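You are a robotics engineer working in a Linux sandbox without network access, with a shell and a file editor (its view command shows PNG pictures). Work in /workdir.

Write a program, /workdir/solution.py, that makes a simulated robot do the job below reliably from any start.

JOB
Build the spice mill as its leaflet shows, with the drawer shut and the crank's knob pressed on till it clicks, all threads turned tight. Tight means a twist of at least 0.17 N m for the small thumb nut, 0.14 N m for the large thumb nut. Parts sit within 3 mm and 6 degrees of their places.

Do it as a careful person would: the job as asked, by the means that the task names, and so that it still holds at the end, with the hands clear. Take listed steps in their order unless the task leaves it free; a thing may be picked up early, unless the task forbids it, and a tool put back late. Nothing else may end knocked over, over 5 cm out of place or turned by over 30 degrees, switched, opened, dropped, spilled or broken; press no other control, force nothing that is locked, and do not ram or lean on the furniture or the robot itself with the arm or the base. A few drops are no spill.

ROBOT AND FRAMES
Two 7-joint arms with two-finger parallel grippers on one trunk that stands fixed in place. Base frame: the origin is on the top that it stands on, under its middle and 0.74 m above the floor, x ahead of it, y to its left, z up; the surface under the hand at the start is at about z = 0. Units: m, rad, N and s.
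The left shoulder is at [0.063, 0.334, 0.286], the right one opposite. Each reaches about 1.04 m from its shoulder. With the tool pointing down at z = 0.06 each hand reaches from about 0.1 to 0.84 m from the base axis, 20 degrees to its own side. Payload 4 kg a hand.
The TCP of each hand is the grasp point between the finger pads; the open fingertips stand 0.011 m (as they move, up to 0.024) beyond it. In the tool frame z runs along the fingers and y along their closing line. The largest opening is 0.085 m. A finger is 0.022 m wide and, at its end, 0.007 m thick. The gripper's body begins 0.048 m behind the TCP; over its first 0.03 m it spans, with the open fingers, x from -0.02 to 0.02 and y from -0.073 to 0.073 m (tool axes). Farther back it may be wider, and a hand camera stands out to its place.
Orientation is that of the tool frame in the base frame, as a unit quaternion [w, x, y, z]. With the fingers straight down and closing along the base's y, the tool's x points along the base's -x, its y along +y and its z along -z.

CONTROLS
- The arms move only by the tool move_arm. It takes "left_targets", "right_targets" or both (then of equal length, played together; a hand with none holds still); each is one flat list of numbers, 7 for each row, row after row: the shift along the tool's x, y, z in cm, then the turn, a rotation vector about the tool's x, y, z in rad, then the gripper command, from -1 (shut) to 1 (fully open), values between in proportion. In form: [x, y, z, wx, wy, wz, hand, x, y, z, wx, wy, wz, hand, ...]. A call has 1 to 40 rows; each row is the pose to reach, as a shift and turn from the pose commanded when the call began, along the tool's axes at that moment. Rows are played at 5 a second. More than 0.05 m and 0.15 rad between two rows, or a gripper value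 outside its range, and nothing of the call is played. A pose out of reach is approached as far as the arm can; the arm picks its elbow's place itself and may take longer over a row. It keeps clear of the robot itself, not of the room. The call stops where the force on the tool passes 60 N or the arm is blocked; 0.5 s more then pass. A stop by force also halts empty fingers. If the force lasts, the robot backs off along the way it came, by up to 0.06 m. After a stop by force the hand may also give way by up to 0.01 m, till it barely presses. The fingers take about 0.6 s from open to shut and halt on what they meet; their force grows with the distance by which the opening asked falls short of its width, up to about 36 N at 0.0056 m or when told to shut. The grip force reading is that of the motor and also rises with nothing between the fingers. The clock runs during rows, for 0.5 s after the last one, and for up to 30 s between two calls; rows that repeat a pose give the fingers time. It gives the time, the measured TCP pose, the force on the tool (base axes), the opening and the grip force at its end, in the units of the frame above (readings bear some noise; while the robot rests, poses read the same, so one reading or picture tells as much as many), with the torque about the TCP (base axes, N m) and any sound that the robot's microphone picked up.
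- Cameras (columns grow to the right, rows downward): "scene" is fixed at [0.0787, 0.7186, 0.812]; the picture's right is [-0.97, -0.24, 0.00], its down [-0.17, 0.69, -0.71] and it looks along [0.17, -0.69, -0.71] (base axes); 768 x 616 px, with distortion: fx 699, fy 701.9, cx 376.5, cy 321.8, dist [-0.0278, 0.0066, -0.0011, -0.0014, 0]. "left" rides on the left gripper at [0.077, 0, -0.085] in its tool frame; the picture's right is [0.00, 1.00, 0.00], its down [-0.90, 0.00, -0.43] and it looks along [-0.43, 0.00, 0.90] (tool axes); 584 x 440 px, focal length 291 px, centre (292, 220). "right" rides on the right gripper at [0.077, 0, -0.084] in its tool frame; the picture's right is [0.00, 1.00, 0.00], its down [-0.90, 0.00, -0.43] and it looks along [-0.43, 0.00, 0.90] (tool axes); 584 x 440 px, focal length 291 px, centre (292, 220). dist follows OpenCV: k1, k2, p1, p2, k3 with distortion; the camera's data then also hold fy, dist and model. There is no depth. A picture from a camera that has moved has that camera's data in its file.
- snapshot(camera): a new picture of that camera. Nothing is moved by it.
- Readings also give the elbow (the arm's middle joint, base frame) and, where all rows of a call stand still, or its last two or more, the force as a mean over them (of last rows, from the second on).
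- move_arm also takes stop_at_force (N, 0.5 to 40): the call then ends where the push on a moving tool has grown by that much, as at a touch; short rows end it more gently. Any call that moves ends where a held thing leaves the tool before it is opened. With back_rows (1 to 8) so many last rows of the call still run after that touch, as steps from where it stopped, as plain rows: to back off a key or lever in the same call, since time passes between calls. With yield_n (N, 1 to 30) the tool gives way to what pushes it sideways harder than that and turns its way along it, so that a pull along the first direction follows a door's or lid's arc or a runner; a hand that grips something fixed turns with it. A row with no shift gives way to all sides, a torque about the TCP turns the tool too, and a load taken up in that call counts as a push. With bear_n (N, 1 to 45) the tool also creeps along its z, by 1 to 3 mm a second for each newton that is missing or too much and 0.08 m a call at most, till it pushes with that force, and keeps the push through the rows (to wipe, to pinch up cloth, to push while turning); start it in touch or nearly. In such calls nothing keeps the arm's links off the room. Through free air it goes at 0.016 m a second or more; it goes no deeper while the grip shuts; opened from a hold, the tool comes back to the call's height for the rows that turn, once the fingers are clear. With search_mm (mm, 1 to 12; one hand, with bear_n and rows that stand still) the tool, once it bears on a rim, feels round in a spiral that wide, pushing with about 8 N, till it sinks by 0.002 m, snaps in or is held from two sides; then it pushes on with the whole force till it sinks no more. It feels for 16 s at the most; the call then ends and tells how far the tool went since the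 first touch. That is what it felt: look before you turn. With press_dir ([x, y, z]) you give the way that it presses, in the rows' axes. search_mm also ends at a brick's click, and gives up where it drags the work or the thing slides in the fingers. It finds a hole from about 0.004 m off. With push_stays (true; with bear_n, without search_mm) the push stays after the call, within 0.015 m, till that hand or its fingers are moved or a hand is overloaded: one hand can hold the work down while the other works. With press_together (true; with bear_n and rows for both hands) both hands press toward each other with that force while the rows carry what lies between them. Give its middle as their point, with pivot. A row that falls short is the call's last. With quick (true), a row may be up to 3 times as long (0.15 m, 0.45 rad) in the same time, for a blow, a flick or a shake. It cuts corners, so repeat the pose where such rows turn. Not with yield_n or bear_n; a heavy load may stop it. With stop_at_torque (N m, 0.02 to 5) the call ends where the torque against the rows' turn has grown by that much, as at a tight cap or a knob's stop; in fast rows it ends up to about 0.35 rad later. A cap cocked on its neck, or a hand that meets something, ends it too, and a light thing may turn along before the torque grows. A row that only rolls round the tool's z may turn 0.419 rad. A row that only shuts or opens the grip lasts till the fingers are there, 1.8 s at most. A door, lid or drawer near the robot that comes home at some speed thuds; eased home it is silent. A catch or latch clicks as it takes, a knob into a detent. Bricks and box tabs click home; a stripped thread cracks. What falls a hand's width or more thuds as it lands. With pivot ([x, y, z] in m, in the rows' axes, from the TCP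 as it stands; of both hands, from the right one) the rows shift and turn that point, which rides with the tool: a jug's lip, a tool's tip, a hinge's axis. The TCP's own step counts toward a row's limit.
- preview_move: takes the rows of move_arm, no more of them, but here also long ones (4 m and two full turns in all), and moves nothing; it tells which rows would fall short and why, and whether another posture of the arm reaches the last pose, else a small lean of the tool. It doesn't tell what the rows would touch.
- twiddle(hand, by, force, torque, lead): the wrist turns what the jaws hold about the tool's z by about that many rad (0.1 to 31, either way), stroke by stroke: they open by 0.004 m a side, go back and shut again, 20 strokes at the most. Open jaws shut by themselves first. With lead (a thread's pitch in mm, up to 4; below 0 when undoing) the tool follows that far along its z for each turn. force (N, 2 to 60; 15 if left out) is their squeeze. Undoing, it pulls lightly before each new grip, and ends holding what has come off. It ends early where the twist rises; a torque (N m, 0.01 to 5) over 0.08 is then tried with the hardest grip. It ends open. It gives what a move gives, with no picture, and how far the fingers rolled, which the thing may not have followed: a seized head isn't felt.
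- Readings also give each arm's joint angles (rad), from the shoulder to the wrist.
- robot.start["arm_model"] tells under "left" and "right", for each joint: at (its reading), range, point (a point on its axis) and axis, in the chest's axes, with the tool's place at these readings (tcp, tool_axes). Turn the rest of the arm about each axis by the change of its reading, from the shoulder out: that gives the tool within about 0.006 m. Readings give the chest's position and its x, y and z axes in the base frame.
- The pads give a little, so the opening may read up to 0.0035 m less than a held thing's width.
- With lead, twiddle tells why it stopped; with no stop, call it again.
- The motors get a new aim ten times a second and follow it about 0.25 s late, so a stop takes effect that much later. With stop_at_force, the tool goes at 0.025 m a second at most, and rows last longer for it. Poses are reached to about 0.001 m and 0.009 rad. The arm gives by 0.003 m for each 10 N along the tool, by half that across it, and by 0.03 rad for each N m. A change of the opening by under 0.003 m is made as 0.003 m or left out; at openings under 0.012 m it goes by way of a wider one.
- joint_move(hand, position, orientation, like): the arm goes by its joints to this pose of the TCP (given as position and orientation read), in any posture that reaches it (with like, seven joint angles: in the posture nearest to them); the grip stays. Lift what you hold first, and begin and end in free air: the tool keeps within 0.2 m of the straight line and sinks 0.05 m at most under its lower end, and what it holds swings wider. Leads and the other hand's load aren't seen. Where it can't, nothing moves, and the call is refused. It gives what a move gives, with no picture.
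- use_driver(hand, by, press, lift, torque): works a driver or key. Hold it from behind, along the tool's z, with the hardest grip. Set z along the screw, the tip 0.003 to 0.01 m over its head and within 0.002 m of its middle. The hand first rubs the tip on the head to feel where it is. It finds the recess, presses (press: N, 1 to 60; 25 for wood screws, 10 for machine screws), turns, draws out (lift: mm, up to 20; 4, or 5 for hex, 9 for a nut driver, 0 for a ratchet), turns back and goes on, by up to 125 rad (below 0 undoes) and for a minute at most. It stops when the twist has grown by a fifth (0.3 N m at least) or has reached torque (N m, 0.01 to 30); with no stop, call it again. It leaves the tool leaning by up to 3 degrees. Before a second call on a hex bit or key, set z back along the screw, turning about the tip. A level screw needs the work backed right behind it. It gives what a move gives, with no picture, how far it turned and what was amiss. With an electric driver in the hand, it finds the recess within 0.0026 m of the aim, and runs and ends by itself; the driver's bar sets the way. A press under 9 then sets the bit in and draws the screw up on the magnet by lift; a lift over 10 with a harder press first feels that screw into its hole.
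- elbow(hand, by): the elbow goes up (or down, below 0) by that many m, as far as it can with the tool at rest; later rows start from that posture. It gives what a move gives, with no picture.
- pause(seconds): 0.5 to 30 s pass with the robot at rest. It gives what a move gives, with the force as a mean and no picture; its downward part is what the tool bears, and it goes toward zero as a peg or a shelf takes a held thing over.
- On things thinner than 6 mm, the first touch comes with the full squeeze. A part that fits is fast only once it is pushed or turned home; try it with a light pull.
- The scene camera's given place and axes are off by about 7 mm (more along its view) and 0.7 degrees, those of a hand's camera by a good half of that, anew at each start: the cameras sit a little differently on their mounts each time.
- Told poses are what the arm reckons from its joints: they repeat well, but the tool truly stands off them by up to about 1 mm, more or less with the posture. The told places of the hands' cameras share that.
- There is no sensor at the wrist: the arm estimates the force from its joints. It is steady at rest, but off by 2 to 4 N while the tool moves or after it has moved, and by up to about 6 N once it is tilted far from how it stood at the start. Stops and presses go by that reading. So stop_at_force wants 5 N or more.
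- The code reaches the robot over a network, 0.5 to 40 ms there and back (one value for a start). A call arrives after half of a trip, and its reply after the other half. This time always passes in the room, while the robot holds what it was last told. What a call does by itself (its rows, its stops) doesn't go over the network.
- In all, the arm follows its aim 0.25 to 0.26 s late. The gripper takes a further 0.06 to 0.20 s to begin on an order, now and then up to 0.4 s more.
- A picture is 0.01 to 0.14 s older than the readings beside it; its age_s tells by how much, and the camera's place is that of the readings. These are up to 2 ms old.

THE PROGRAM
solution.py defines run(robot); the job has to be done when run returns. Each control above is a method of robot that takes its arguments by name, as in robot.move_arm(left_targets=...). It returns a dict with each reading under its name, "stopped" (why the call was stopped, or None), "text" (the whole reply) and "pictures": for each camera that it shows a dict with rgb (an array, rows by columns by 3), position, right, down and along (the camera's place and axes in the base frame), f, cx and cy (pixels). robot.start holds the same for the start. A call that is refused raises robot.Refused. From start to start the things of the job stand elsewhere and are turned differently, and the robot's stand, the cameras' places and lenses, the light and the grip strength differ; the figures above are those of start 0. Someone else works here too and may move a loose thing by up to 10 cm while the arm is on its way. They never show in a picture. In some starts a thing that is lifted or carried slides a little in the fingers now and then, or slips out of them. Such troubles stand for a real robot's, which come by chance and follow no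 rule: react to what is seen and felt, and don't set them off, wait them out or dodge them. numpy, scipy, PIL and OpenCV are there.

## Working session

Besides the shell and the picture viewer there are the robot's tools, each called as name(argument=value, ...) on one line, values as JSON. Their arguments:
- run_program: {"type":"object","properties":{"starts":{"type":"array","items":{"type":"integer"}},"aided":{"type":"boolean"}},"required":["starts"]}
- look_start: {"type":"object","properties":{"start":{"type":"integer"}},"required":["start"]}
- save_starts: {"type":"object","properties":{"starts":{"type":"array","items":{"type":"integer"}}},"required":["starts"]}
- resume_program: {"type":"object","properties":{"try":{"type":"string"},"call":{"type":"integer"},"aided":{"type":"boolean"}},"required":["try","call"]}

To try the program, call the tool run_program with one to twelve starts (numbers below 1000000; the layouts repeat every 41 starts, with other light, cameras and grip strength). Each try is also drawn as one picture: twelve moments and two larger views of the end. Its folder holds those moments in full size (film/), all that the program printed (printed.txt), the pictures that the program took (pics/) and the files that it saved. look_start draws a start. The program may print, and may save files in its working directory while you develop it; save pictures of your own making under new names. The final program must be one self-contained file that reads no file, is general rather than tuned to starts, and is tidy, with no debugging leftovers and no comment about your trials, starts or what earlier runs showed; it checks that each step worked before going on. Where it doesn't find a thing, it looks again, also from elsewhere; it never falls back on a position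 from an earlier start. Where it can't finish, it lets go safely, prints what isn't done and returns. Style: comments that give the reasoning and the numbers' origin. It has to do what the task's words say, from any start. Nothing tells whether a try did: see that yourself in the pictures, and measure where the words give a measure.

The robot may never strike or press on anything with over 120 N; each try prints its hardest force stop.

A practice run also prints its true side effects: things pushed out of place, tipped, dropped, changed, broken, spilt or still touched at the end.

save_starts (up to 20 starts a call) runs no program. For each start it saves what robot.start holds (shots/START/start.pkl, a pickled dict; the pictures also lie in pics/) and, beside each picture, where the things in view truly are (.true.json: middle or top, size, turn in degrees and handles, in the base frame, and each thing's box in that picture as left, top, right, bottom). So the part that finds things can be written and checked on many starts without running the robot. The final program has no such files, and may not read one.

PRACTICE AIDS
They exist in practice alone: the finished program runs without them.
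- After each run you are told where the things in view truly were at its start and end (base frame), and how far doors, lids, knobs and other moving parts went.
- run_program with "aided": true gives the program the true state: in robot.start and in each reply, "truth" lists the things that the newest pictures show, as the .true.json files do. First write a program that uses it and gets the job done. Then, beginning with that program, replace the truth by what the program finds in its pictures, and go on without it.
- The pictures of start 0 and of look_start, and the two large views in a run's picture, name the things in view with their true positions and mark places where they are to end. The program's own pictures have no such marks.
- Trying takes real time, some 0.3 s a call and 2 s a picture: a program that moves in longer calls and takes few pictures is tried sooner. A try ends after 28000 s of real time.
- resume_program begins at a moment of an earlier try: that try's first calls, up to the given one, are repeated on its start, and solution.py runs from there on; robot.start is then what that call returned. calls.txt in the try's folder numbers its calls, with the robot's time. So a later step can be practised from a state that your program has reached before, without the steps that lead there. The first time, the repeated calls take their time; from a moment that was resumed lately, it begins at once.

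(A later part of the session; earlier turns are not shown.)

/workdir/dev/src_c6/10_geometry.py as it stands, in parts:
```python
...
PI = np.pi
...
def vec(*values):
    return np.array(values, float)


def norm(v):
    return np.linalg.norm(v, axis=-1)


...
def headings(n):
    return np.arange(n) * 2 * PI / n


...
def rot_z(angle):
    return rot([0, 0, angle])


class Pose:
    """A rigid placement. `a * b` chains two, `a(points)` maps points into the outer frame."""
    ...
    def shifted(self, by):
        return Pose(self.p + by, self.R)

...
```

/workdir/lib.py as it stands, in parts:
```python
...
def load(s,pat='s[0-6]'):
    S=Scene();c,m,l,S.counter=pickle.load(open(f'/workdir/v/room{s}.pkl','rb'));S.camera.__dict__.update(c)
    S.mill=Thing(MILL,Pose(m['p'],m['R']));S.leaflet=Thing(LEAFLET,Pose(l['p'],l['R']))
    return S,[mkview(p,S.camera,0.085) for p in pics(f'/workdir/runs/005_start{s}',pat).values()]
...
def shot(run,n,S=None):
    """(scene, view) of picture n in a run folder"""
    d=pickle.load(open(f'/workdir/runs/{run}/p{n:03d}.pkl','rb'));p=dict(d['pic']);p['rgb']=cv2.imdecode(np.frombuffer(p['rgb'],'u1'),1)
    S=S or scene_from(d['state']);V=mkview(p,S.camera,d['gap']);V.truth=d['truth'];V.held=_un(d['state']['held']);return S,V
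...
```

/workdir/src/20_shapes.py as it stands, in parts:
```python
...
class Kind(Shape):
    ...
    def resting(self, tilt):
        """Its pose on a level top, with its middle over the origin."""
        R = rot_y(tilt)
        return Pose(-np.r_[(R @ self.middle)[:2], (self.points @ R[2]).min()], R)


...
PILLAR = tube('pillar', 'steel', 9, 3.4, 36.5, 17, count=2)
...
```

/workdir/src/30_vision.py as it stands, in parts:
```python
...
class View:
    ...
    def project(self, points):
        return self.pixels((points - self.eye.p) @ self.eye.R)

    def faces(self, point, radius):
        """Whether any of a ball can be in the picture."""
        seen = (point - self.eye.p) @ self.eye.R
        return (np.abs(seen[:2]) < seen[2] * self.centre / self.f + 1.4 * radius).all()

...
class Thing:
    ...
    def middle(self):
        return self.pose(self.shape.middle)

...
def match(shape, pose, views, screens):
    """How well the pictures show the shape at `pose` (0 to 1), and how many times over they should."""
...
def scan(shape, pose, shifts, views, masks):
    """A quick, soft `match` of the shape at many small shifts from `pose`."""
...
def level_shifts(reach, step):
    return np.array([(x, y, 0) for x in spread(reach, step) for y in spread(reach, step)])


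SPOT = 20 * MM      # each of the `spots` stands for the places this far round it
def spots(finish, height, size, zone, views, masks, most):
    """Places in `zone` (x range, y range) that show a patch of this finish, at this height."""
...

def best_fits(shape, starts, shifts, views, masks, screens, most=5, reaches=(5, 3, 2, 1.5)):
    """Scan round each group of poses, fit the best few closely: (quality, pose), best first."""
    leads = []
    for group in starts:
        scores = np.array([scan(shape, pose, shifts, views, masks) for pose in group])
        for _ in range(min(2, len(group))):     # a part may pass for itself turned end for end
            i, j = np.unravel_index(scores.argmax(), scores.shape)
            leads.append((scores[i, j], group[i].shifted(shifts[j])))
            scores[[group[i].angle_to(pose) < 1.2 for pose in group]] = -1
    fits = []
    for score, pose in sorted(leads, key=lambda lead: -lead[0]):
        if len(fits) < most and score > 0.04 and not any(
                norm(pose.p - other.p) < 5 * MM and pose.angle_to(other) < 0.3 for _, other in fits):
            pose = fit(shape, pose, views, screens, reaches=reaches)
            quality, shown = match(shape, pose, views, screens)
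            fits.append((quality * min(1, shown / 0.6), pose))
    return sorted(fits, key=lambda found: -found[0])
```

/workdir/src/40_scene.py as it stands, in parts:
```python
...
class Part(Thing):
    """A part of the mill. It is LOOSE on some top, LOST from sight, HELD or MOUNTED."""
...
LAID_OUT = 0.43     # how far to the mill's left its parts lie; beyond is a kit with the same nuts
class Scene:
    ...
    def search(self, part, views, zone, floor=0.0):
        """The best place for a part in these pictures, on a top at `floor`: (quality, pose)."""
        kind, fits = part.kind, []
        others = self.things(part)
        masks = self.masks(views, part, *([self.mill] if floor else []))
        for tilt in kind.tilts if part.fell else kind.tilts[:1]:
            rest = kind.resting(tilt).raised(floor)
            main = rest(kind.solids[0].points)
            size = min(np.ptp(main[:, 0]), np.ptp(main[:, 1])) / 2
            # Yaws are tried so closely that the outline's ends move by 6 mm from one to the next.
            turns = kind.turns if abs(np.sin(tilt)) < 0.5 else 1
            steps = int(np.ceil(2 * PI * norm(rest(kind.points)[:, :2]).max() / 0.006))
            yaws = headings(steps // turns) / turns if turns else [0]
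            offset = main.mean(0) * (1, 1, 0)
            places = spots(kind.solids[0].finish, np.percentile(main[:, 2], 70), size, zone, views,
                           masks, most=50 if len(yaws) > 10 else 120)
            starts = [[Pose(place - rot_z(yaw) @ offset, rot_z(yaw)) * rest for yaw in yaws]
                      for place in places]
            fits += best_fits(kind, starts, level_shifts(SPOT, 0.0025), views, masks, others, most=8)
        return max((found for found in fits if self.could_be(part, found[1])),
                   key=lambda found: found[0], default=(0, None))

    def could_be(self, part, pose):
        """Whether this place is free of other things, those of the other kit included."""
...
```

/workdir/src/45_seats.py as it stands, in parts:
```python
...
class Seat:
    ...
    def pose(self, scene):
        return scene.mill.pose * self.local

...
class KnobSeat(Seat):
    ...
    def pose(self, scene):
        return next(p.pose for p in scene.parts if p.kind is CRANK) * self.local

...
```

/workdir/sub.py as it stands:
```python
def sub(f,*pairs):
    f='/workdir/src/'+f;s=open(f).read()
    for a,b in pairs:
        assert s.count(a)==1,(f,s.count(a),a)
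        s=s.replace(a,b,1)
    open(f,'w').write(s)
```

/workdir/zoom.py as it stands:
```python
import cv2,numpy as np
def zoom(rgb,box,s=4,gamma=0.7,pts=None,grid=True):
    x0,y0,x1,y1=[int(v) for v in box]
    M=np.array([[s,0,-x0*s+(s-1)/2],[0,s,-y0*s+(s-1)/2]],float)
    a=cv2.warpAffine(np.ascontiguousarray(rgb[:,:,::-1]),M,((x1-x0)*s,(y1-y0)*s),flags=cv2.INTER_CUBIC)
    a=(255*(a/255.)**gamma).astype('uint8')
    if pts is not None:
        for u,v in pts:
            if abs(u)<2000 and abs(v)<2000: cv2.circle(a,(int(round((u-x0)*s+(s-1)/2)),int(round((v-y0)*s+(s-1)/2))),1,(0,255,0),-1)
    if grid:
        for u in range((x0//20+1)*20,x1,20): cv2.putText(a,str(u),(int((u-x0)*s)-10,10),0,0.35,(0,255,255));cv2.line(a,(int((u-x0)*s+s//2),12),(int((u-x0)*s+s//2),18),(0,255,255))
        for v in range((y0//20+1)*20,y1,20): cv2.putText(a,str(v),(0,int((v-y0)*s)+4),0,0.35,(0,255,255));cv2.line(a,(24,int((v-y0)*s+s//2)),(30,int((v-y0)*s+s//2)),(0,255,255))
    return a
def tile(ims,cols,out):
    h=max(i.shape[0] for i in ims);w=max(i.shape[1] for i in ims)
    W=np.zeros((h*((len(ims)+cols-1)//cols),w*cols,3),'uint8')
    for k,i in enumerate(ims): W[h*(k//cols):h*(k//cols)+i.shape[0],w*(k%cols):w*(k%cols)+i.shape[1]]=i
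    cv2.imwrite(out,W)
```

```bash
cd /workdir; cat dev/hooks.py build.py lib.py t31.py t32.py t33.py t22.py t17.py
```

```text
# ================================================================ DEV HOOKS (not part of the final program)
import pickle as _pk, time as _tm, traceback as _tb, base64 as _b64, zlib as _zl
np.set_printoptions(suppress=True, linewidth=250, precision=3)
_LOG = open('log.txt', 'w')
_N = {'call': 0, 'pic': 0, 'job': None}
def _log(*a):
    print(*a, file=_LOG, flush=True)
def _mm(v): return np.round(np.asarray(v) * 1e3, 1).tolist()
def _ps(P): return 'None' if P is None else f'{_mm(P.p)} yaw {P.yaw:.3f} up {np.round(P.R[:, 2], 3).tolist()}'
def _tool(P): return f'{_mm(P.p)} yaw {P.yaw:.3f} lean {lean_of(P):.3f}'
def _plain(P): return None if P is None else (P.p.tolist(), P.R.tolist())
def _unplain(d): return None if d is None else Pose(d[0], np.array(d[1]))
def _state(J):
    S = J.scene
    return dict(camera={k: (v.tolist() if hasattr(v, 'tolist') else v) for k, v in S.camera.__dict__.items()},
                mill=S.mill and _plain(S.mill.pose), leaflet=S.leaflet and _plain(S.leaflet.pose), counter=S.counter and float(S.counter),
                parts=[dict(pose=_plain(p.pose), state=p.state, fell=p.fell) for p in S.parts],
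                strays=[s.tolist() for s in S.strays], seated={SEATS.index(s): S.parts.index(p) for s, p in J.seated.items()},
                finished=[SEATS.index(s) for s in J.finished], held=_plain(J.held), call=_N['call'], opening=J.arm.opening,
                part=J.move and S.parts.index(J.move.part))
def _restore(J, d):
    S = J.scene
    S.camera.__dict__.update({k: np.array(v) if isinstance(v, list) else v for k, v in d['camera'].items()})
    S.mill = d['mill'] and Thing(MILL, _unplain(d['mill'])); S.leaflet = d['leaflet'] and Thing(LEAFLET, _unplain(d['leaflet'])); S.counter = d['counter']
    for p, e in zip(S.parts, d['parts']): p.pose, p.state, p.fell = _unplain(e['pose']), e['state'], e['fell']
    S.strays = [np.array(s) for s in d['strays']]
    J.seated = {SEATS[i]: S.parts[j] for i, j in d['seated'].items()}; J.finished = [SEATS[i] for i in d['finished']]
    if hasattr(J, 'arm'): J.arm.opening = d['opening']
    _N['call'] = d['call']

_call = Arm.call
def _logged_call(self, control, **a):
    if control == 'twiddle' and DEV.get('no_twiddle'):
        _log('   (twiddle skipped)'); return 'torque asked for'
    want = None
    if control == 'move_arm':
        r = np.reshape(a['right_targets'], (-1, 7)); want = self.aim * Pose(r[-1, :3] / 100, rot(r[-1, 3:6]))
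    before = self.reply
    try:
        return _call(self, control, **a)
    finally:
        R = self.reply
        if R is before:
            _log('   REFUSED', control, {k: v for k, v in a.items() if k != 'right_targets'})
        else:
            _N['call'] += 1
            opts = {k: (np.round(v, 2).tolist() if k != 'hand' else v) for k, v in a.items() if k not in ('right_targets', 'position', 'orientation', 'camera')}
            err = f' n{len(r)} err {_mm(self.pose.p - want.p)} {self.pose.angle_to(want):.3f}' if want else ''
            txt = (R['stopped'] or '')[:150] if R['stopped'] else ''
            txt = 'TOUCH ' + txt[:18] if 'as much as was asked' in txt else txt
            if 'search_mm' in a or control == 'twiddle' or 'bear_n' in a: txt += ' || ' + ' '.join(l for l in R['text'].split('\n') if not l.startswith(('left_', 'right_', 'chest', 'clock')))[:400]
            _log(f"  {_N['call']} t{R['clock']:.1f} {control} {opts or ''} {_tool(self.pose)}{err} F{np.round(R['right_contact_force'], 1).tolist()} g{R['right_finger_gap'] * 1e3:.1f} q{np.round(R['right_joint angles'], 1).tolist()}", R.get('heard') or '', txt)
Arm.call = _logged_call
def _picture(self):
    R = self.robot.snapshot(camera='right'); _N['call'] += 1
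    pic = dict(R['pictures']['right']); pic['rgb'] = cv2.imencode('.png', pic['rgb'])[1].tobytes()
    _pk.dump(dict(pic=pic, gap=self.gap, state=_state(_N['job']), truth=R.get('truth')), open(f"p{_N['call']:03d}.pkl", 'wb'))
    _log(f"  {_N['call']} PIC")
    return R['pictures']['right']
Arm.picture = _picture

def _wrap(cls, name, before=None, after=None):
    f = getattr(cls, name)
    def g(self, *a, **k):
        if before: _log(before(self, *a, **k))
        t = _tm.process_time(); r = f(self, *a, **k); t = _tm.process_time() - t
        if after: _log(after(self, r, *a, **k), f'({t:.1f}s)' if t > 3 else '')
        return r
    setattr(cls, name, g)
def _loc(S, P): return 'None' if P is None else _ps(S.mill.pose.inverse() * P)
_wrap(Scene, 'find_mill', after=lambda s, r, v: f'find_mill {r} {s.mill and _ps(s.mill.pose)}')
_wrap(Scene, 'calibrate', after=lambda s, r, v: f'calibrate {r} {_ps(s.mill.pose)} fix {_mm(s.camera.fix)}')
_wrap(Scene, 'find_room', after=lambda s, r, v: f'find_room {r} {s.leaflet and _ps(s.leaflet.pose)} {s.counter}')
_wrap(Scene, 'search', after=lambda s, r, p, v, z, floor=0: f'search {p.kind.name} floor {floor:.3f} q {r[0]:.2f} {_ps(r[1])}')
_wrap(Scene, 'refit', after=lambda s, r, p, v: f'refit {p.kind.name} q {r[0]:.2f} moved {r[1] and _mm(r[1].p - p.pose.p)} {r[1] and round(r[1].angle_to(p.pose), 3)}')
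_wrap(Scene, 'along_seat', after=lambda s, r, p, seat, *v: f'along_seat {p.kind.name} q {r[0]:.2f} off {_mm(r[1].p - seat.pose(s).p)} yaw {wrap(r[1].yaw - seat.pose(s).yaw, 2 * PI / (p.kind.turns or 1e9)):.3f}')
_wrap(Job, 'carry_out', before=lambda j, m: f'MOVE {m.part.kind.name} {"seat" if m.seat else "ASIDE"} cost {m.cost:.2f} hold {m.grasp.hold.width * 1e3:.1f} from {_tool(m.grasp.tool)} to {_tool(m.tool)}')
_wrap(Job, 'note', before=lambda j, m: f'MISHAP {type(m).__name__}: {str(m)[:200]}')
_wrap(Job, 'hunt', before=lambda j, p, *a: f'HUNT {p.kind.name} {_ps(p.pose)}')
_wrap(Job, 'take_aim', after=lambda j, r, *a: f'take_aim shift {_mm(r)} slid {_mm(j.arm.pose.R @ (j.held.p - j.move.grasp.held.p))} turn {np.round(j.arm.pose.R @ rot_vector(j.held.R @ j.move.grasp.held.R.T), 3).tolist()}')
_wrap(Job, 'let_go', before=lambda j: f'let_go {j.held and _loc(j.scene, j.arm.pose * j.held)}')

_persist = Job.persist
def _logged_persist(self, step, seat):
    if seat in self.finished or step.__name__ == 'place' and seat in self.seated: return
    if SEATS.index(seat) >= DEV.get('stop', 99): raise Trouble('dev stop')
    if step.__name__ == 'place' or isinstance(seat, (DrawerSeat, KnobSeat, NutSeat)):
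        _log(f"==== {SEATS.index(seat)} {step.__name__} {seat.kind.name} call {_N['call']} t {self.arm.reply['clock']:.0f}")
        _pk.dump(_state(self), open(f"c{_N['call']:03d}.pkl", 'wb'))
    return _persist(self, step, seat)
Job.persist = _logged_persist
_init = Job.__init__
def _logged_init(self, robot):
    _init(self, robot); _N['job'] = self
    if DEV.get('resume'):
        _restore(self, _pk.loads(_zl.decompress(_b64.b64decode(DEV['resume'])))); self.look_round = lambda: None
Job.__init__ = _logged_init
_run = run
def run(robot):
    try:
        _run(robot)
    except Exception:
        _log(_tb.format_exc()); print('CRASH', _tb.format_exc()[-300:])
    J = _N['job']; text = open('log.txt').read()
    _log('END', J.arm.reply['clock']); print('t', round(J.arm.reply['clock']), 'mishaps', text.count('MISHAP'), 'hunts', text.count('HUNT'), 'aside', text.count('ASIDE'))
_wrap(Job, 'sight_crank', after=lambda j, r, seat: f'sight_crank {_loc(j.scene, next(p for p in j.scene.parts if p.kind is CRANK).pose)}')
_wrap(Arm, 'stir', before=lambda a: 'STIR')
"""build.py [final] [key=value ...] ; resume=runs/xxx/cNNN.pkl"""
import sys,glob,base64,zlib
src=''.join(open(f).read() for f in sorted(glob.glob('/workdir/src/*.py')))
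if 'final' not in sys.argv:
    dev={}
    for a in sys.argv[1:]:
        k,v=a.split('=');dev[k]=base64.b64encode(zlib.compress(open(v,'rb').read())).decode() if k=='resume' else v if k=='extra' else eval(v)
    src+=f'\nDEV = {dev!r}\n'+open('/workdir/dev/hooks.py').read()
    if 'extra' in dev: src+=open(dev['extra']).read()
compile(src,'solution.py','exec');open('/workdir/solution.py','w').write(src)
import glob,pickle,json,time,sys
for f in sorted(glob.glob('/workdir/src/*.py')): exec(compile(open(f).read(),f,'exec'))
from zoom import zoom,tile
np.set_printoptions(suppress=True,linewidth=220,precision=3)
def pics(d,pat='[sm][0-9]'): return {f.split('/')[-1][:-4]:pickle.load(open(f,'rb')) for f in sorted(glob.glob(f'{d}/{pat}.pkl'))}
TN={'mill drawer':DRAWER,'lower burr':LOWER_BURR,'copper bush':BUSH,'upper burr':UPPER_BURR,'green burr ring':RING,'hopper':HOPPER,'pillar':PILLAR,'red fibre washer':WASHER,'hopper lid':LID,'crank':CRANK,'steel collar':COLLAR,'small thumb nut':SMALL_NUT,'large thumb nut':LARGE_NUT,'crank knob':KNOB}
def truth(start):
    out=[]
    for f in glob.glob(f'/workdir/shots/{start%41}/pics/*.true.json'):
        for t in json.load(open(f))['things']:
            if t['name'] in TN and not any(u['name']==t['name'] and u['centre']==t['centre'] for u in out): out.append(t)
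    res=[]
    for t in out:
        k=TN[t['name']];yaw=np.radians(t['yaw'])+(PI/2 if k is DRAWER else 0)
        R=rot_z(yaw)
        if k is KNOB: R=R@rot_y(PI/2)
        p=vec(*t['centre'])-R@k.middle
        if k is not KNOB: p[2]=0
        res.append(Thing(k,Pose(p,R)))
    return res
def draw(view,things,screens=(),s=2,box=None,gamma=.7):
    pts=[view.outline(t.shape,t.pose,[u for u in screens if u is not t]).pixels for t in things]
    pts=np.vstack(pts)
    if box is None: box=(0,0,584,440)
    if box=='auto': box=(*(pts.min(0)-12),*(pts.max(0)+12))
    if s is None: s=max(1,int(420/max(box[2]-box[0],box[3]-box[1])))
    rgb=view.rgb.copy();rgb[view.open==0]=rgb[view.open==0]*0.7+(0,0,40)
    return zoom(rgb,box,s,gamma,pts,grid=False)
def mkview(p,cam,gap=None):
    V=View(p,cam,p.get('gap',0.085) if gap is None else gap);V.rgb=p['rgb'];return V
CAL=pickle.load(open('/workdir/cal.pkl','rb'))
def tabletint(V):
    G=level_shifts(.2,.01)*(1,1.5,0)+(.3,-.1,0);px=V.project(G);px=px[look_up(V.open,px)>0]
    return np.median(look_up(tint(V.smooth),px),0)
def setup(s,pat='s[0-9]'):
    c=CAL[s];cam=Camera();cam.fix=c[:6];cam.slack=2
    Vs=[mkview(p,cam,0.085) for p in pics(f'/workdir/runs/005_start{s}',pat).values()];cam.table=tabletint(Vs[0])
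    return cam,Vs,Thing(MILL,Pose((c[6],c[7],0),rot_z(c[8])))
def compare(S,s):
    T=truth(s);out=[]
    for p in S.parts:
        c=[t for t in T if t.shape is p.kind]
        if p.pose is None: out.append(f'{p.kind.name} MISSING q={getattr(p,"quality",0):.2f}');continue
        if not c: out.append(f'{p.kind.name}:{getattr(p,"quality",0):.2f} ?');continue
        t=min(c,key=lambda t:norm(t.middle-p.middle));e=norm((t.middle-p.middle)[:2])*1e3
        tu=p.kind.turns or (1 if p.kind is KNOB else 0);ye=np.degrees(wrap(t.pose.yaw-p.pose.yaw,2*PI/tu)) if tu else 0
        out.append(f'{p.kind.name[:9]}:{getattr(p,"quality",0):.2f}'+(f' **{e:.1f}mm {ye:.0f}deg' if e>1.6 or abs(ye)>3 else ''))
    return ' | '.join(out)
def load(s,pat='s[0-6]'):
    S=Scene();c,m,l,S.counter=pickle.load(open(f'/workdir/v/room{s}.pkl','rb'));S.camera.__dict__.update(c)
    S.mill=Thing(MILL,Pose(m['p'],m['R']));S.leaflet=Thing(LEAFLET,Pose(l['p'],l['R']))
    return S,[mkview(p,S.camera,0.085) for p in pics(f'/workdir/runs/005_start{s}',pat).values()]
def _un(d): return None if d is None else Pose(d[0],np.array(d[1]))
def scene_from(d):
    S=Scene();S.camera.__dict__.update({k:np.array(v) if isinstance(v,list) else v for k,v in d['camera'].items()})
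    S.mill=d['mill'] and Thing(MILL,_un(d['mill']));S.leaflet=d['leaflet'] and Thing(LEAFLET,_un(d['leaflet']));S.counter=d['counter']
    for p,e in zip(S.parts,d['parts']): p.pose,p.state,p.fell=_un(e['pose']),e['state'],e['fell']
    S.strays=[np.array(s) for s in d['strays']];S.d=d;return S
def shot(run,n,S=None):
    """(scene, view) of picture n in a run folder"""
    d=pickle.load(open(f'/workdir/runs/{run}/p{n:03d}.pkl','rb'));p=dict(d['pic']);p['rgb']=cv2.imdecode(np.frombuffer(p['rgb'],'u1'),1)
    S=S or scene_from(d['state']);V=mkview(p,S.camera,d['gap']);V.truth=d['truth'];V.held=_un(d['state']['held']);return S,V
def part_of(S,name,i=0): return [p for p in S.parts if p.kind.name.startswith(name)][i]
def save(name,im):
    from PIL import Image
    (im if hasattr(im,'save') else Image.fromarray(np.asarray(im).astype('u1'))).save('/workdir/v/'+name)
import sys,re
for run in sys.argv[1:]:
    print('==',run);line=''
    for l in open(f'runs/{run}/log.txt'):
        if l.startswith('MOVE'):
            if line: print(line)
            m=re.match(r'MOVE (.*) (seat|ASIDE).* lean (\S+)$',l.strip());line=f'{m[1][:11]} {m[2][0]} {m[3][:5]}:' if m[2]=='seat' else ''
        elif not line: continue
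        elif l.startswith('take_aim'): line+=' slid'+re.search(r'slid (\[.*?\])',l)[1].replace(' ','')
        elif "'stop_at_force': 7" in l and 'TOUCH' in l: line+=' T'+re.search(r'err \[.*?, .*?, (.*?)\]',l)[1]
        elif 'search_mm' in l: line+=' sp'
        elif l.startswith('STIR'): line+=' st'
        elif "'bear_n': 45" in l or "'stop_at_force': 40" in l: line+=' P'+re.search(r'err \[.*?, .*?, (.*?)\]',l)[1]
        elif l.startswith('let_go'): line+=' z'+re.search(r'\[.*?, .*?, (.*?)\]',l)[1] if '[' in l else ''
        elif l.startswith('along_seat'): line+=' q'+l.split(' q ')[1].split(' yaw')[0].replace(' ','')
        elif l.startswith('MISHAP'): line+=' !'+l[7:40].strip()
        elif l.startswith('===='): print(line);line=''
exec(open('lib.py').read())
S=None;Vs=[]
for n in (190,193,196,199,202,205,208,211,214):
    S,V=shot('022_start16',n,S);Vs.append(V)
p=[q for q in S.parts if q.kind is PILLAR and q.state==Part.LOST][0]
ims=[]
for pose in (Pose((.211,-.018,0),rot_z(np.radians(124-90)))*PILLAR.resting(PI/2),Pose((.5902,-.0654,0.009),rot_z(1.597)@rot_y(PI/2))):
  T=Thing(PILLAR,pose)
  f=best_fits(PILLAR,[[pose.turned(a*UP,T.middle) for a in headings(24)]],level_shifts(.006,.002),Vs,[v.open for v in Vs],S.things(p));print([(round(q,2),P(PILLAR.middle),round(np.degrees(P.yaw))) for q,P in f])
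  T.pose=f[0][1]
  for V in Vs:
    c=V.project(T.middle)
    if V.faces(T.middle,0):
        print(np.round(match(PILLAR,T.pose,[V],S.things(p)),2),c.round(),norm(T.middle-V.eye.p).round(2), look_up(V.colours['table'],c[None]))
        c=np.clip(c,40,(544,400));ims.append(draw(V,[T],S.things(),s=3,box=(c[0]-40,c[1]-40,c[0]+40,c[1]+40)))
tile(ims,6,'v/a.png')
exec(open('lib.py').read())
S=None;Vs=[]
for n in (190,193,196,199,202,205,208,211,214):
    S,V=shot('022_start16',n,S);Vs.append(V)
p=[q for q in S.parts if q.kind is PILLAR and q.state==Part.LOST][0]
masks=S.masks(Vs,p);zone=S.zone(LAID_OUT+.12)
pl=spots('steel',0.012,0.009,zone,Vs,masks,200);d=[norm(x-vec(.211,-.019,0)) for x in pl];print(len(pl),np.argsort(d)[:3],np.sort(d)[:3]);print(np.array(pl[:30])[:,:2].round(2).tolist())
step=4*MM;cells=np.stack(np.meshgrid(*(np.arange(*e,step) for e in zone),[0.012]),-1)[:,:,0]
tot=0;sh=0;nt=0
for v,m in zip(Vs,masks):
    px=v.project(cells);tot=tot+look_up(v.colours['steel']*(1-v.colours['table'])*m,px);sh=sh+look_up(m,px);nt=nt+look_up((1-v.colours['table'])*m,px)
f=lambda a:cv2.resize(np.dstack([np.clip(a*255,0,255)]*3).astype('u1'),None,fx=2.5,fy=2.5,interpolation=0)
V=Vs[-1]
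tile([f(tot/(sh+.2)),f(nt/(sh+.2)),f(sh/6)],3,'v/a.png');print(zone)
exec(open('lib.py').read())
M=pickle.load(open('v/mills.pkl','rb'));M[38]=(vec(.395,-.55,0),0)
LF={**pickle.load(open('v/leaf0.pkl','rb')),**pickle.load(open('v/leaf20.pkl','rb'))}
def scene_of(k,rng):
    S=Scene();p,yaw=M[k];S.mill=Thing(MILL,Pose(p,rot_z(yaw)));S.counter=p[1]-0.382
    (q,L),kn=LF[k];S.leaflet=Thing(LEAFLET,L);S.parts=[Part(t.shape,t.pose) for t in truth(k)]
    if kn and kn[0]>.35: S.parts.append(Part(KNOB,kn[1]))
    for kind in KINDS:
        while sum(p.kind is kind for p in S.parts)<kind.count:
            P=Part(kind,Pose((rng.uniform(.08,.55),p[1]+rng.uniform(-.33,.35),0),rot_z(rng.uniform(0,7)))*kind.resting(kind.tilts[0]))
            if all(o.clearance(P.pose(kind.points))>0.0119 for o in Planner(S).obstacles) and min(norm(q.middle-P.middle)-q.kind.radius for q in S.parts)>.035: S.parts.append(P);P.made=1
    return S
def dry(S,k):
    J=Job.__new__(Job);J.scene=S;out=[];t0=time.time();tm=0
    for seat in SEATS:
        for n in range(8):
            t=time.time()
            try: m=J.next_move(seat)
            except Trouble as e:
                ps=[p for p in S.loose() if p.kind is seat.kind];p=ps[0]
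                out.append(f'!!{seat.kind.name}{"*" if hasattr(p,"made") else ""} {np.round(p.middle[:2],3)}');p.pose=seat.pose(S);p.state=Part.MOUNTED;break
            tm=max(tm,time.time()-t)
            m.part.pose=m.goal
            if m.seat:
                m.part.pose=seat.pose(S);m.part.state=Part.MOUNTED
                if m.cost>3.2 or V: out.append(f'{seat.kind.name[:7]}(c{m.cost:.1f} l{lean_of(m.grasp.tool):.2f} y{m.tool.yaw:.1f}'+(f' h{m.grasp.hold.width*1e3:.0f})' if seat.kind is DRAWER else ')'))
                break
            m.part.pose=m.goal.raised(-m.goal(m.part.kind.points)[:,2].min())
            out.append(f'>{m.part.kind.name[:9]}')
        else: out.append('!!LOOP')
    if V or len(out)>4 or '!!' in ''.join(out) or '(' in ''.join(out): print(k,np.round(S.mill.pose.p[:2],2),' '.join(out),'| %.0fs max %.0f'%(time.time()-t0,tm),flush=True)
V=False
if __name__=='__main__':
    V=len(sys.argv)==2
    for k in map(int,sys.argv[1:]): dry(scene_of(k,np.random.default_rng(k)),k)
exec(open('lib.py').read())
for s in map(int,sys.argv[1:]):
    P=pics(f'runs/005_start{s}','s[0-6]');S=Scene();Vs=[mkview(p,S.camera,0.085) for p in P.values()];t=time.time();S.find_mill(Vs[0]);S.calibrate(Vs);t1=time.time()
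    ok=S.find_room(Vs);t2=time.time();L=S.mill.pose.inverse()*S.leaflet.pose
    print(s,ok,'leaflet',L.p,round(L.yaw,3),match(LEAFLET,S.leaflet.pose,Vs,[S.mill]),'counter',round(S.counter-S.mill.pose.p[1],4))
    S.find_parts(Vs);print(compare(S,s),'\n  times',np.diff([t,t1,t2,time.time()]))
    pickle.dump((S.camera.__dict__,S.mill.pose.__dict__,S.leaflet.pose.__dict__,S.counter),open(f'v/room{s}.pkl','wb'))
    tile([draw(V,S.things(),S.things(),1) for V in Vs[1:]],3,f'v/d{s}.png')
```

```bash
cd /workdir; export OMP_NUM_THREADS=1 OPENBLAS_NUM_THREADS=1
cat > t34.py <<'E'
exec(open('lib.py').read())
S=None;Vs=[]
for n in (190,193,196,199,202,205,208,211,214):
    S,V=shot('022_start16',n,S);Vs.append(V)
p=[q for q in S.parts if q.kind is PILLAR and q.state==Part.LOST][0]
print(p.pose.p,p.fell)
p.fell=True
t=time.time()
zone=S.zone(LAID_OUT+.12)
near = [np.clip((at - 0.17, at + 0.17), *ends) for at, ends in zip(p.middle, zone)]
for views,z in ((Vs[:2],near),(Vs[:3],near),(Vs,zone)):
    t=time.time();q,P=S.search(p,views,z);print(q,P and P(PILLAR.middle),P and P.R[:,2],time.time()-t)
E
sed -i 's/S.find_parts(Vs);/[S.locate(part,None,Vs,S.zone(LAID_OUT)) for part in S.parts];/' t17.py
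sed -i 's/except Trouble as e:/except (Trouble,Mishap) as e:/; s/ps=\[p for p in S.loose() if p.kind is seat.kind\];p=ps\[0\]/ps=[p for p in S.parts if p.kind is seat.kind and p.state!=Part.MOUNTED];p=ps[0]/' t22.py
(python t34.py; python t17.py 0 5 7) > a.txt 2>&1 &
python t22.py $(seq 0 19) > b.txt 2>&1; wait; cat a.txt b.txt
```

```text
[ 0.302 -0.175  0.163] True
0 None None 1.72013521194458
0 None None 2.2866599559783936
0 None None 6.433231830596924
0 True leaflet [ 0.185 -0.011  0.   ] -0.033 (np.float64(0.9210095648952171), np.float64(1.634464065708419)) counter -0.3814
hopper:0.00 **1.7mm -0deg | drawer:0.00 | lid:0.00 | burr ring:0.00 | crank:0.00 | upper bur:0.00 | lower bur:0.00 | large thu:0.00 | knob:0.00 ? | washer:0.00 | washer:0.00 | small thu:0.00 **2.1mm 0deg | small thu:0.00 | copper bu:0.00 | pillar:0.00 | pillar:0.00 | collar:0.00 
  times [ 1.122  3.911 53.209]
5 True leaflet [0.156 0.09  0.   ] -0.084 (np.float64(0.7966316272357267), np.float64(1.9412624546824717)) counter -0.3814
hopper:0.00 | drawer:0.00 **2.4mm 1deg | lid:0.00 | burr ring:0.00 | crank:0.00 | upper bur:0.00 | lower bur:0.00 | large thu:0.00 | knob:0.00 ? | washer:0.00 | washer:0.00 | small thu:0.00 | small thu:0.00 | copper bu:0.00 | pillar:0.00 | pillar:0.00 | collar:0.00 
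  times [ 1.053  4.068 45.769]
7 True leaflet [0.165 0.028 0.   ] -0.001 (np.float64(0.8791141114828731), np.float64(1.5200082135523614)) counter -0.382
hopper:0.00 | drawer:0.00 | lid:0.00 | burr ring:0.00 | crank:0.00 | upper bur:0.00 | lower bur:0.00 | large thu:0.00 | knob:0.00 ? | washer:0.00 | washer:0.00 | small thu:0.00 | small thu:0.00 | copper bu:0.00 | pillar:0.00 | pillar:0.00 | collar:0.00 
  times [ 1.026  4.102 48.024]
15 [ 0.39 -0.2 ] >drawer >upper bur >large thu !!knob [ 0.327 -0.286] | 10s max 1
19 [ 0.39 -0.1 ] >burr ring >large thu !!knob [ 0.334 -0.208] | 7s max 1
```

```bash
cd /workdir; export OMP_NUM_THREADS=1 OPENBLAS_NUM_THREADS=1
python t32.py; cp v/a.png v/b.png; python t33.py
```

```text
[(np.float64(0.56), array([ 0.211, -0.019,  0.009]), 36), (np.float64(0.55), array([ 0.211, -0.019,  0.009]), -144)]
[0.51 1.  ] [346. 297.] 0.49 [0.]
[0.41 1.  ] [186. 261.] 0.47 [0.]
[0.52 1.  ] [209.  79.] 0.38 [0.]
[0.56 0.53] [582.  28.] 0.48 [0.]
[0.52 1.  ] [134. 132.] 0.42 [0.]
[0.7 1. ] [343. 188.] 0.39 [0.]
[(np.float64(0.5), array([ 0.59 , -0.048,  0.009]), -90), (np.float64(0.5), array([ 0.59 , -0.048,  0.009]), 90)]
[0. 0.] [103. 280.] 0.55 [0.]
[0.   0.13] [533. 110.] 0.46 [0.]
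[0.46 0.4 ] [200. 206.] 0.41 [0.]
[0.55 0.4 ] [339. 263.] 0.45 [0.]
[0.51 0.39] [493. 290.] 0.57 [0.]
200 [21 44 45] [0.01  0.011 0.022]
[[0.46, -0.28], [0.46, -0.26], [0.46, -0.12], [0.43, -0.38], [0.43, 0.07], [0.46, -0.22], [0.46, -0.14], [0.46, -0.2], [0.6, 0.02], [0.46, -0.16], [0.46, -0.18], [0.37, -0.08], [0.52, 0.07], [0.62, -0.46], [0.23, -0.0], [0.46, -0.1], [0.27, -0.44], [0.46, -0.3], [0.29, -0.35], [0.32, 0.3], [0.44, 0.05], [0.21, -0.03], [0.04, -0.43], [0.32, 0.12], [0.27, 0.27], [0.14, -0.41], [0.44, 0.02], [0.62, 0.02], [0.42, -0.02], [0.42, 0.09]]
((0, np.float64(0.7323480032970799)), (-0.5721663791059176, np.float64(0.3434026816485036)))
```

View /workdir/v/b.png

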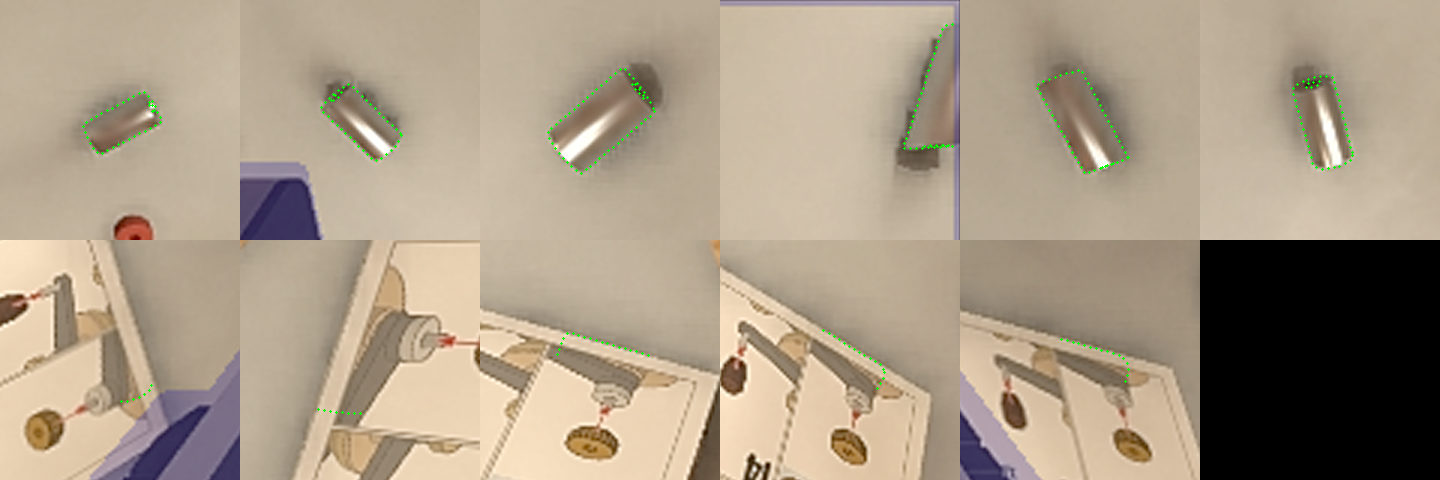

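View /workdir/v/a.png

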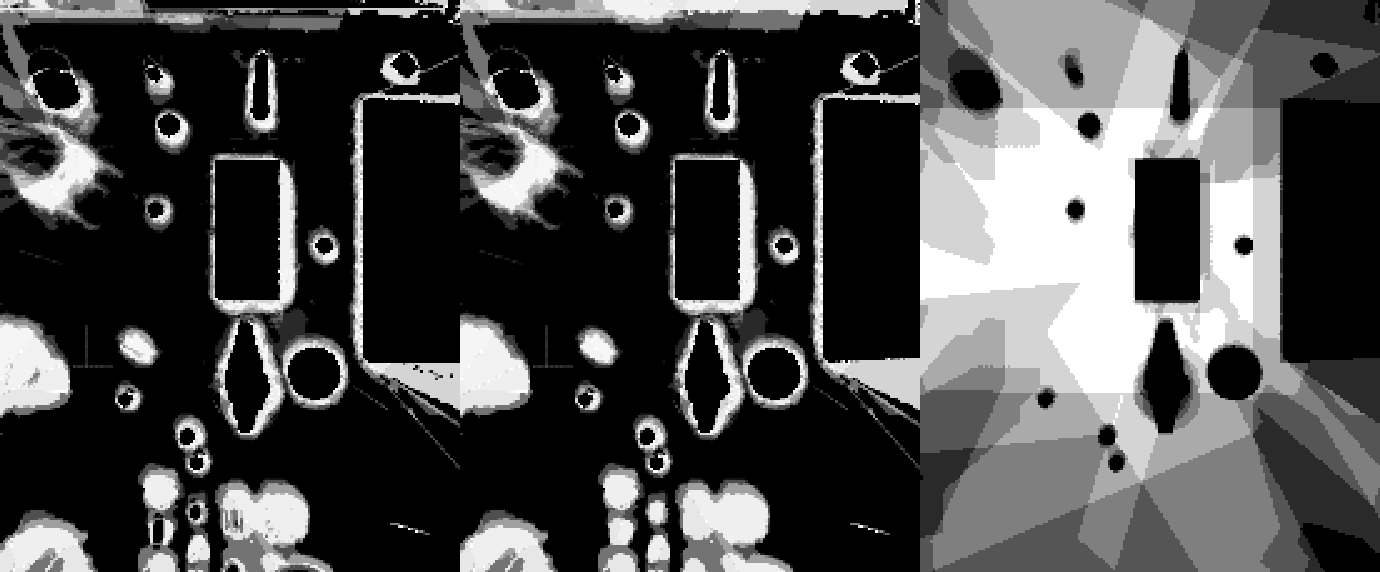

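```bash
cd /workdir; export OMP_NUM_THREADS=1 OPENBLAS_NUM_THREADS=1
cat > t35.py <<'E'
exec(open('lib.py').read())
seen=set()
for f in glob.glob('shots/0/pics/*.true.json'):
    for t in json.load(open(f))['things']:
        if t['name'] not in seen: seen.add(t['name']);print({k:v for k,v in t.items() if k not in('box',)})
S=None;Vs=[]
for n in (190,193,196,199,202,205,208,211,214):
    S,V=shot('022_start16',n,S);Vs.append(V)
    print([t for t in (V.truth or []) if t['name']=='pillar'])
ims=[]
for V in Vs:
    c=V.project(vec(.211,-.019,.009))
    if V.faces(vec(.211,-.019,.009),0):
        c=np.clip(c,25,(559,415));ims.append(zoom(V.rgb,(c[0]-25,c[1]-25,c[0]+25,c[1]+25),8,.7,None,grid=False))
tile(ims,3,'v/a.png')
E
python t35.py
```

```text
{'name': 'mill drawer', 'centre': [0.228, 0.168, 0.019], 'size': [0.056, 0.092, 0.039], 'yaw': 116.0, 'tilt': 0, 'foot_top_z': [0.0, 0.039]}
{'name': 'lower burr', 'centre': [0.155, -0.204, 0.007], 'size': [0.045, 0.045, 0.014], 'yaw': 97.0, 'tilt': 0, 'foot_top_z': [0.0, 0.014]}
{'name': 'copper bush', 'centre': [0.431, -0.26, 0.005], 'size': [0.018, 0.018, 0.01], 'yaw': 90.0, 'tilt': 0, 'foot_top_z': [0.0, 0.01]}
{'name': 'upper burr', 'centre': [0.244, -0.009, 0.051], 'size': [0.045, 0.045, 0.102], 'yaw': 142.0, 'tilt': 0, 'foot_top_z': [0.0, 0.102]}
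{'name': 'green burr ring', 'centre': [0.46, -0.33, 0.018], 'size': [0.058, 0.058, 0.036], 'yaw': -109.0, 'tilt': 0, 'foot_top_z': [0.0, 0.036]}
{'name': 'hopper', 'centre': [0.378, 0.215, 0.023], 'size': [0.18, 0.08, 0.045], 'yaw': -83.0, 'tilt': 0, 'foot_top_z': [0.0, 0.045]}
{'name': 'pillar', 'centre': [0.426, -0.012, 0.018], 'size': [0.018, 0.018, 0.036], 'yaw': 20.0, 'tilt': 0, 'foot_top_z': [0.0, 0.037]}
{'name': 'red fibre washer', 'centre': [0.235, 0.082, 0.004], 'size': [0.022, 0.022, 0.008], 'yaw': -166.0, 'tilt': 0, 'foot_top_z': [0.0, 0.008]}
{'name': 'hopper lid', 'centre': [0.448, -0.121, 0.011], 'size': [0.084, 0.084, 0.022], 'yaw': -146.0, 'tilt': 0, 'foot_top_z': [0.0, 0.022]}
{'name': 'crank', 'centre': [0.366, -0.284, 0.014], 'size': [0.108, 0.028, 0.028], 'yaw': 71.0, 'tilt': 0, 'foot_top_z': [0.0, 0.028]}
{'name': 'steel collar', 'centre': [0.249, -0.28, 0.004], 'size': [0.026, 0.026, 0.008], 'yaw': -37.0, 'tilt': 0, 'foot_top_z': [0.0, 0.008]}
{'name': 'small thumb nut', 'centre': [0.182, 0.076, 0.007], 'size': [0.023, 0.023, 0.014], 'yaw': 83.0, 'tilt': 0, 'foot_top_z': [0.0, 0.014]}
{'name': 'large thumb nut', 'centre': [0.251, -0.157, 0.007], 'size': [0.033, 0.033, 0.014], 'yaw': -129.0, 'tilt': 0, 'foot_top_z': [0.0, 0.014]}
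[]
[]
[]
[]
[]
[]
[]
[]
[]
```

View /workdir/v/a.png

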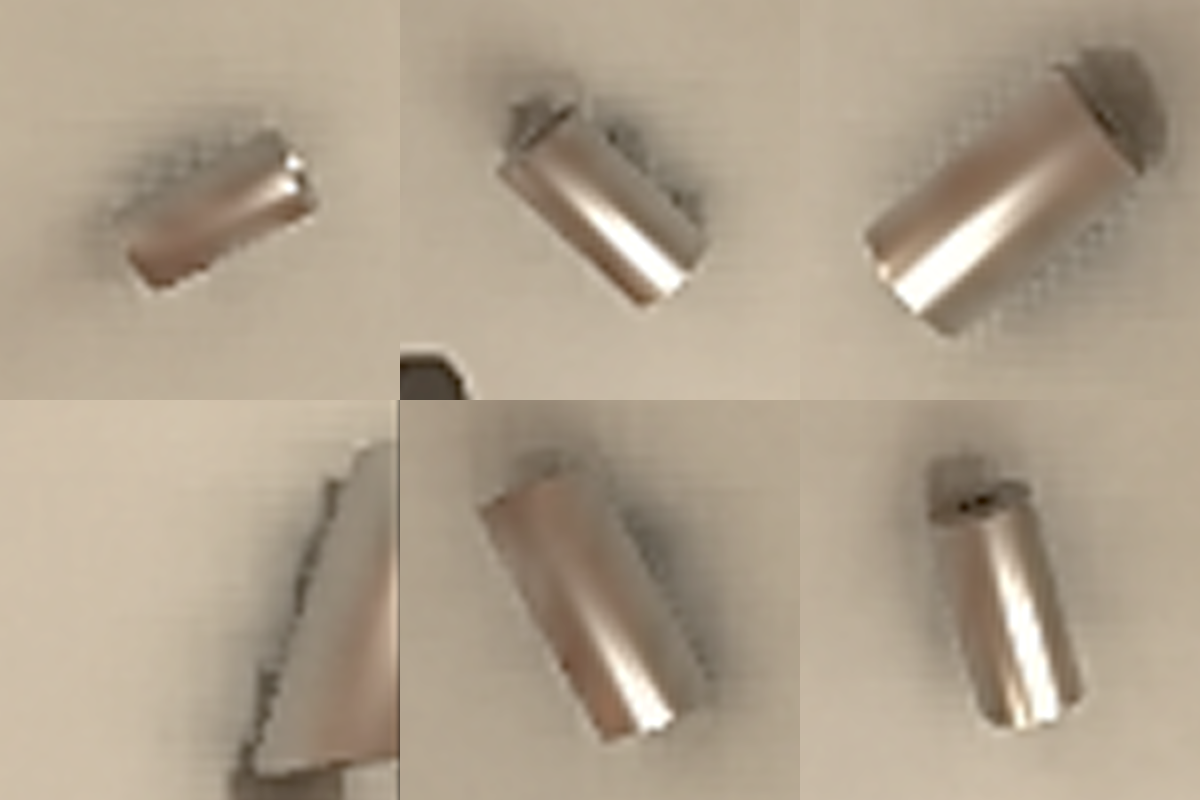

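```bash
cd /workdir; export OMP_NUM_THREADS=1 OPENBLAS_NUM_THREADS=1
cat > t36.py <<'E'
exec(open('lib.py').read())
S=None;Vs=[]
for n in (190,193,196,199,202,205,208,211,214):
    S,V=shot('022_start16',n,S);Vs.append(V)
p=[q for q in S.parts if q.kind is PILLAR and q.state==Part.LOST][0]
masks=S.masks(Vs,p);zone=S.zone(LAID_OUT+.12);kind=PILLAR
rest=kind.resting(PI/2);main=rest(kind.solids[0].points);size=min(np.ptp(main[:, 0]), np.ptp(main[:, 1])) / 2
steps = int(np.ceil(2 * PI * norm(rest(kind.points)[:, :2]).max() / 0.006));yaws=headings(steps);print(steps)
offset = main.mean(0) * (1, 1, 0)
places = spots('steel', np.percentile(main[:, 2], 70), size, zone, Vs, masks, most=50)
sh=level_shifts(SPOT,.0025)
res=[]
for k,pl in enumerate(places):
    sc=np.array([scan(kind,Pose(pl-rot_z(y)@offset,rot_z(y))*rest,sh,Vs,masks) for y in yaws])
    i,j=np.unravel_index(sc.argmax(),sc.shape);P=(Pose(pl-rot_z(yaws[i])@offset,rot_z(yaws[i]))*rest).shifted(sh[j])
    res.append((sc.max(),k,P(kind.middle)[:2].round(3),S.could_be(p,P)))
for r in sorted(res,key=lambda r:-r[0])[:22]: print(r)
print([(q.kind.name,q.state,q.middle.round(2)) for q in S.parts if q.pose])
E
python t36.py
```

```text
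22
(np.float64(0.4529107810846768), 28, array([ 0.396, -0.098]), False)
(np.float64(0.4018062443722297), 36, array([ 0.417, -0.099]), False)
(np.float64(0.39624549795566305), 32, array([ 0.408, -0.099]), False)
(np.float64(0.39034493994580816), 41, array([ 0.402, -0.029]), False)
(np.float64(0.38537770360209905), 1, array([ 0.4  , -0.035]), False)
(np.float64(0.38309969033089875), 0, array([ 0.586, -0.068]), False)
(np.float64(0.37731598460634097), 44, array([ 0.115, -0.41 ]), False)
(np.float64(0.3675290981059389), 23, array([ 0.378, -0.097]), False)
(np.float64(0.36253687263290524), 15, array([ 0.586, -0.037]), False)
(np.float64(0.36033423070135606), 30, array([0.416, 0.012]), False)
(np.float64(0.3596624627753909), 12, array([ 0.268, -0.368]), False)
(np.float64(0.35774556796580215), 20, array([ 0.211, -0.018]), True)
(np.float64(0.34932271197308695), 26, array([ 0.116, -0.411]), False)
(np.float64(0.34174333359268866), 5, array([ 0.44 , -0.226]), False)
(np.float64(0.3414602709445432), 13, array([0.605, 0.003]), False)
(np.float64(0.3412261827451678), 31, array([0.608, 0.005]), True)
(np.float64(0.33843423084945357), 14, array([ 0.214, -0.023]), True)
(np.float64(0.32894006629316935), 2, array([ 0.44 , -0.291]), False)
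(np.float64(0.32252873839897916), 22, array([ 0.44, -0.12]), False)
(np.float64(0.32128095594749406), 21, array([0.305, 0.124]), False)
(np.float64(0.3177787868929183), 10, array([ 0.44 , -0.196]), False)
(np.float64(0.3173802986281094), 8, array([ 0.44 , -0.224]), False)
[('hopper', 0, array([0.39, 0.03, 0.02])), ('drawer', 3, array([ 0.38, -0.21,  0.03])), ('lid', 0, array([0.5 , 0.02, 0.01])), ('burr ring', 0, array([ 0.09, -0.43,  0.02])), ('crank', 0, array([ 0.42, -0.44,  0.01])), ('upper burr', 3, array([ 0.39, -0.21,  0.13])), ('lower burr', 3, array([ 0.39, -0.21,  0.07])), ('large thumb nut', 0, array([ 0.27, -0.37,  0.01])), ('knob', 0, array([ 0.64, -0.47,  0.01])), ('washer', 0, array([0.31, 0.17, 0.  ])), ('washer', 0, array([0.2 , 0.07, 0.  ])), ('small thumb nut', 0, array([0.3 , 0.13, 0.01])), ('small thumb nut', 0, array([ 0.52, -0.18,  0.01])), ('copper bush', 3, array([ 0.39, -0.21,  0.09])), ('pillar', 0, array([ 0.25, -0.45,  0.02])), ('pillar', 1, array([ 0.3 , -0.17,  0.18])), ('collar', 0, array([ 0.25, -0.24,  0.  ]))]
```

```bash
cd /workdir; export OMP_NUM_THREADS=1 OPENBLAS_NUM_THREADS=1
cp -r src dev/src_c7
cat > e.py <<'E'
from sub import sub
sub('30_vision.py',
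('''def best_fits(shape, starts, shifts, views, masks, screens, most=5, reaches=(5, 3, 2, 1.5)):
    """Scan round each group of poses, fit the best few closely: (quality, pose), best first."""''',
'''def best_fits(shape, starts, shifts, views, masks, screens, most=5, reaches=(5, 3, 2, 1.5),
              allowed=lambda pose: True):
    """Scan round each group of poses, fit the best few closely: (quality, pose), best first."""'''),
('''    for score, pose in sorted(leads, key=lambda lead: -lead[0]):
''','''    for score, pose in sorted(leads, key=lambda lead: -lead[0])[:6 * most]:
'''),
('''            quality, shown = match(shape, pose, views, screens)
            fits.append((quality * min(1, shown / 0.6), pose))
''','''            if allowed(pose):
                quality, shown = match(shape, pose, views, screens)
                fits.append((quality * min(1, shown / 0.6), pose))
'''))
sub('40_scene.py',
('''            fits += best_fits(kind, starts, level_shifts(SPOT, 0.0025), views, masks, others, most=8)
        return max((found for found in fits if self.could_be(part, found[1])),
                   key=lambda found: found[0], default=(0, None))
''','''            fits += best_fits(kind, starts, level_shifts(SPOT, 0.0025), views, masks, others,
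                              most=8, allowed=lambda pose: self.could_be(part, pose))
        return max(fits, key=lambda found: found[0], default=(0, None))
'''))
E
python e.py; (python t34.py; python t17.py 0 5 7) > a.txt 2>&1 &
python t22.py $(seq 20 39) > b.txt 2>&1; wait; cat a.txt b.txt
```

```text
[ 0.302 -0.175  0.163] True
0.3835063140596006 [ 0.214 -0.024  0.009] [0.559 0.829 0.   ] 2.153916835784912
0.4854086527043361 [ 0.211 -0.019  0.009] [0.817 0.576 0.   ] 3.259737014770508
0.5709721718617534 [ 0.211 -0.018  0.009] [0.813 0.582 0.   ] 8.680968046188354
0 True leaflet [ 0.185 -0.011  0.   ] -0.033 (np.float64(0.9210095648952171), np.float64(1.634464065708419)) counter -0.3814
hopper:0.00 **1.7mm -0deg | drawer:0.00 | lid:0.00 | burr ring:0.00 | crank:0.00 | upper bur:0.00 | lower bur:0.00 | large thu:0.00 | knob:0.00 ? | washer:0.00 | washer:0.00 | small thu:0.00 **2.1mm 0deg | small thu:0.00 | copper bu:0.00 | pillar:0.00 | pillar:0.00 | collar:0.00 
  times [ 1.093  4.13  57.041]
5 True leaflet [0.156 0.09  0.   ] -0.084 (np.float64(0.7966316272357267), np.float64(1.9412624546824717)) counter -0.3814
hopper:0.00 | drawer:0.00 **2.4mm 1deg | lid:0.00 | burr ring:0.00 | crank:0.00 | upper bur:0.00 | lower bur:0.00 | large thu:0.00 | knob:0.00 ? | washer:0.00 | washer:0.00 | small thu:0.00 | small thu:0.00 | copper bu:0.00 | pillar:0.00 | pillar:0.00 | collar:0.00 
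  times [ 1.002  3.844 48.74 ]
7 True leaflet [0.165 0.028 0.   ] -0.001 (np.float64(0.8791141114828731), np.float64(1.5200082135523614)) counter -0.382
hopper:0.00 | drawer:0.00 | lid:0.00 | burr ring:0.00 | crank:0.00 | upper bur:0.00 | lower bur:0.00 | large thu:0.00 | knob:0.00 ? | washer:0.00 | washer:0.00 | small thu:0.00 | small thu:0.00 | copper bu:0.00 | pillar:0.00 | pillar:0.00 | collar:0.00 
  times [ 1.1    4.295 50.85 ]
27 [ 0.4 -0.3] !!knob [ 0.62  -0.526] | 7s max 1
39 [ 0.34 -0.06] >drawer >upper bur >burr ring >large thu >knob | 14s max 3
```

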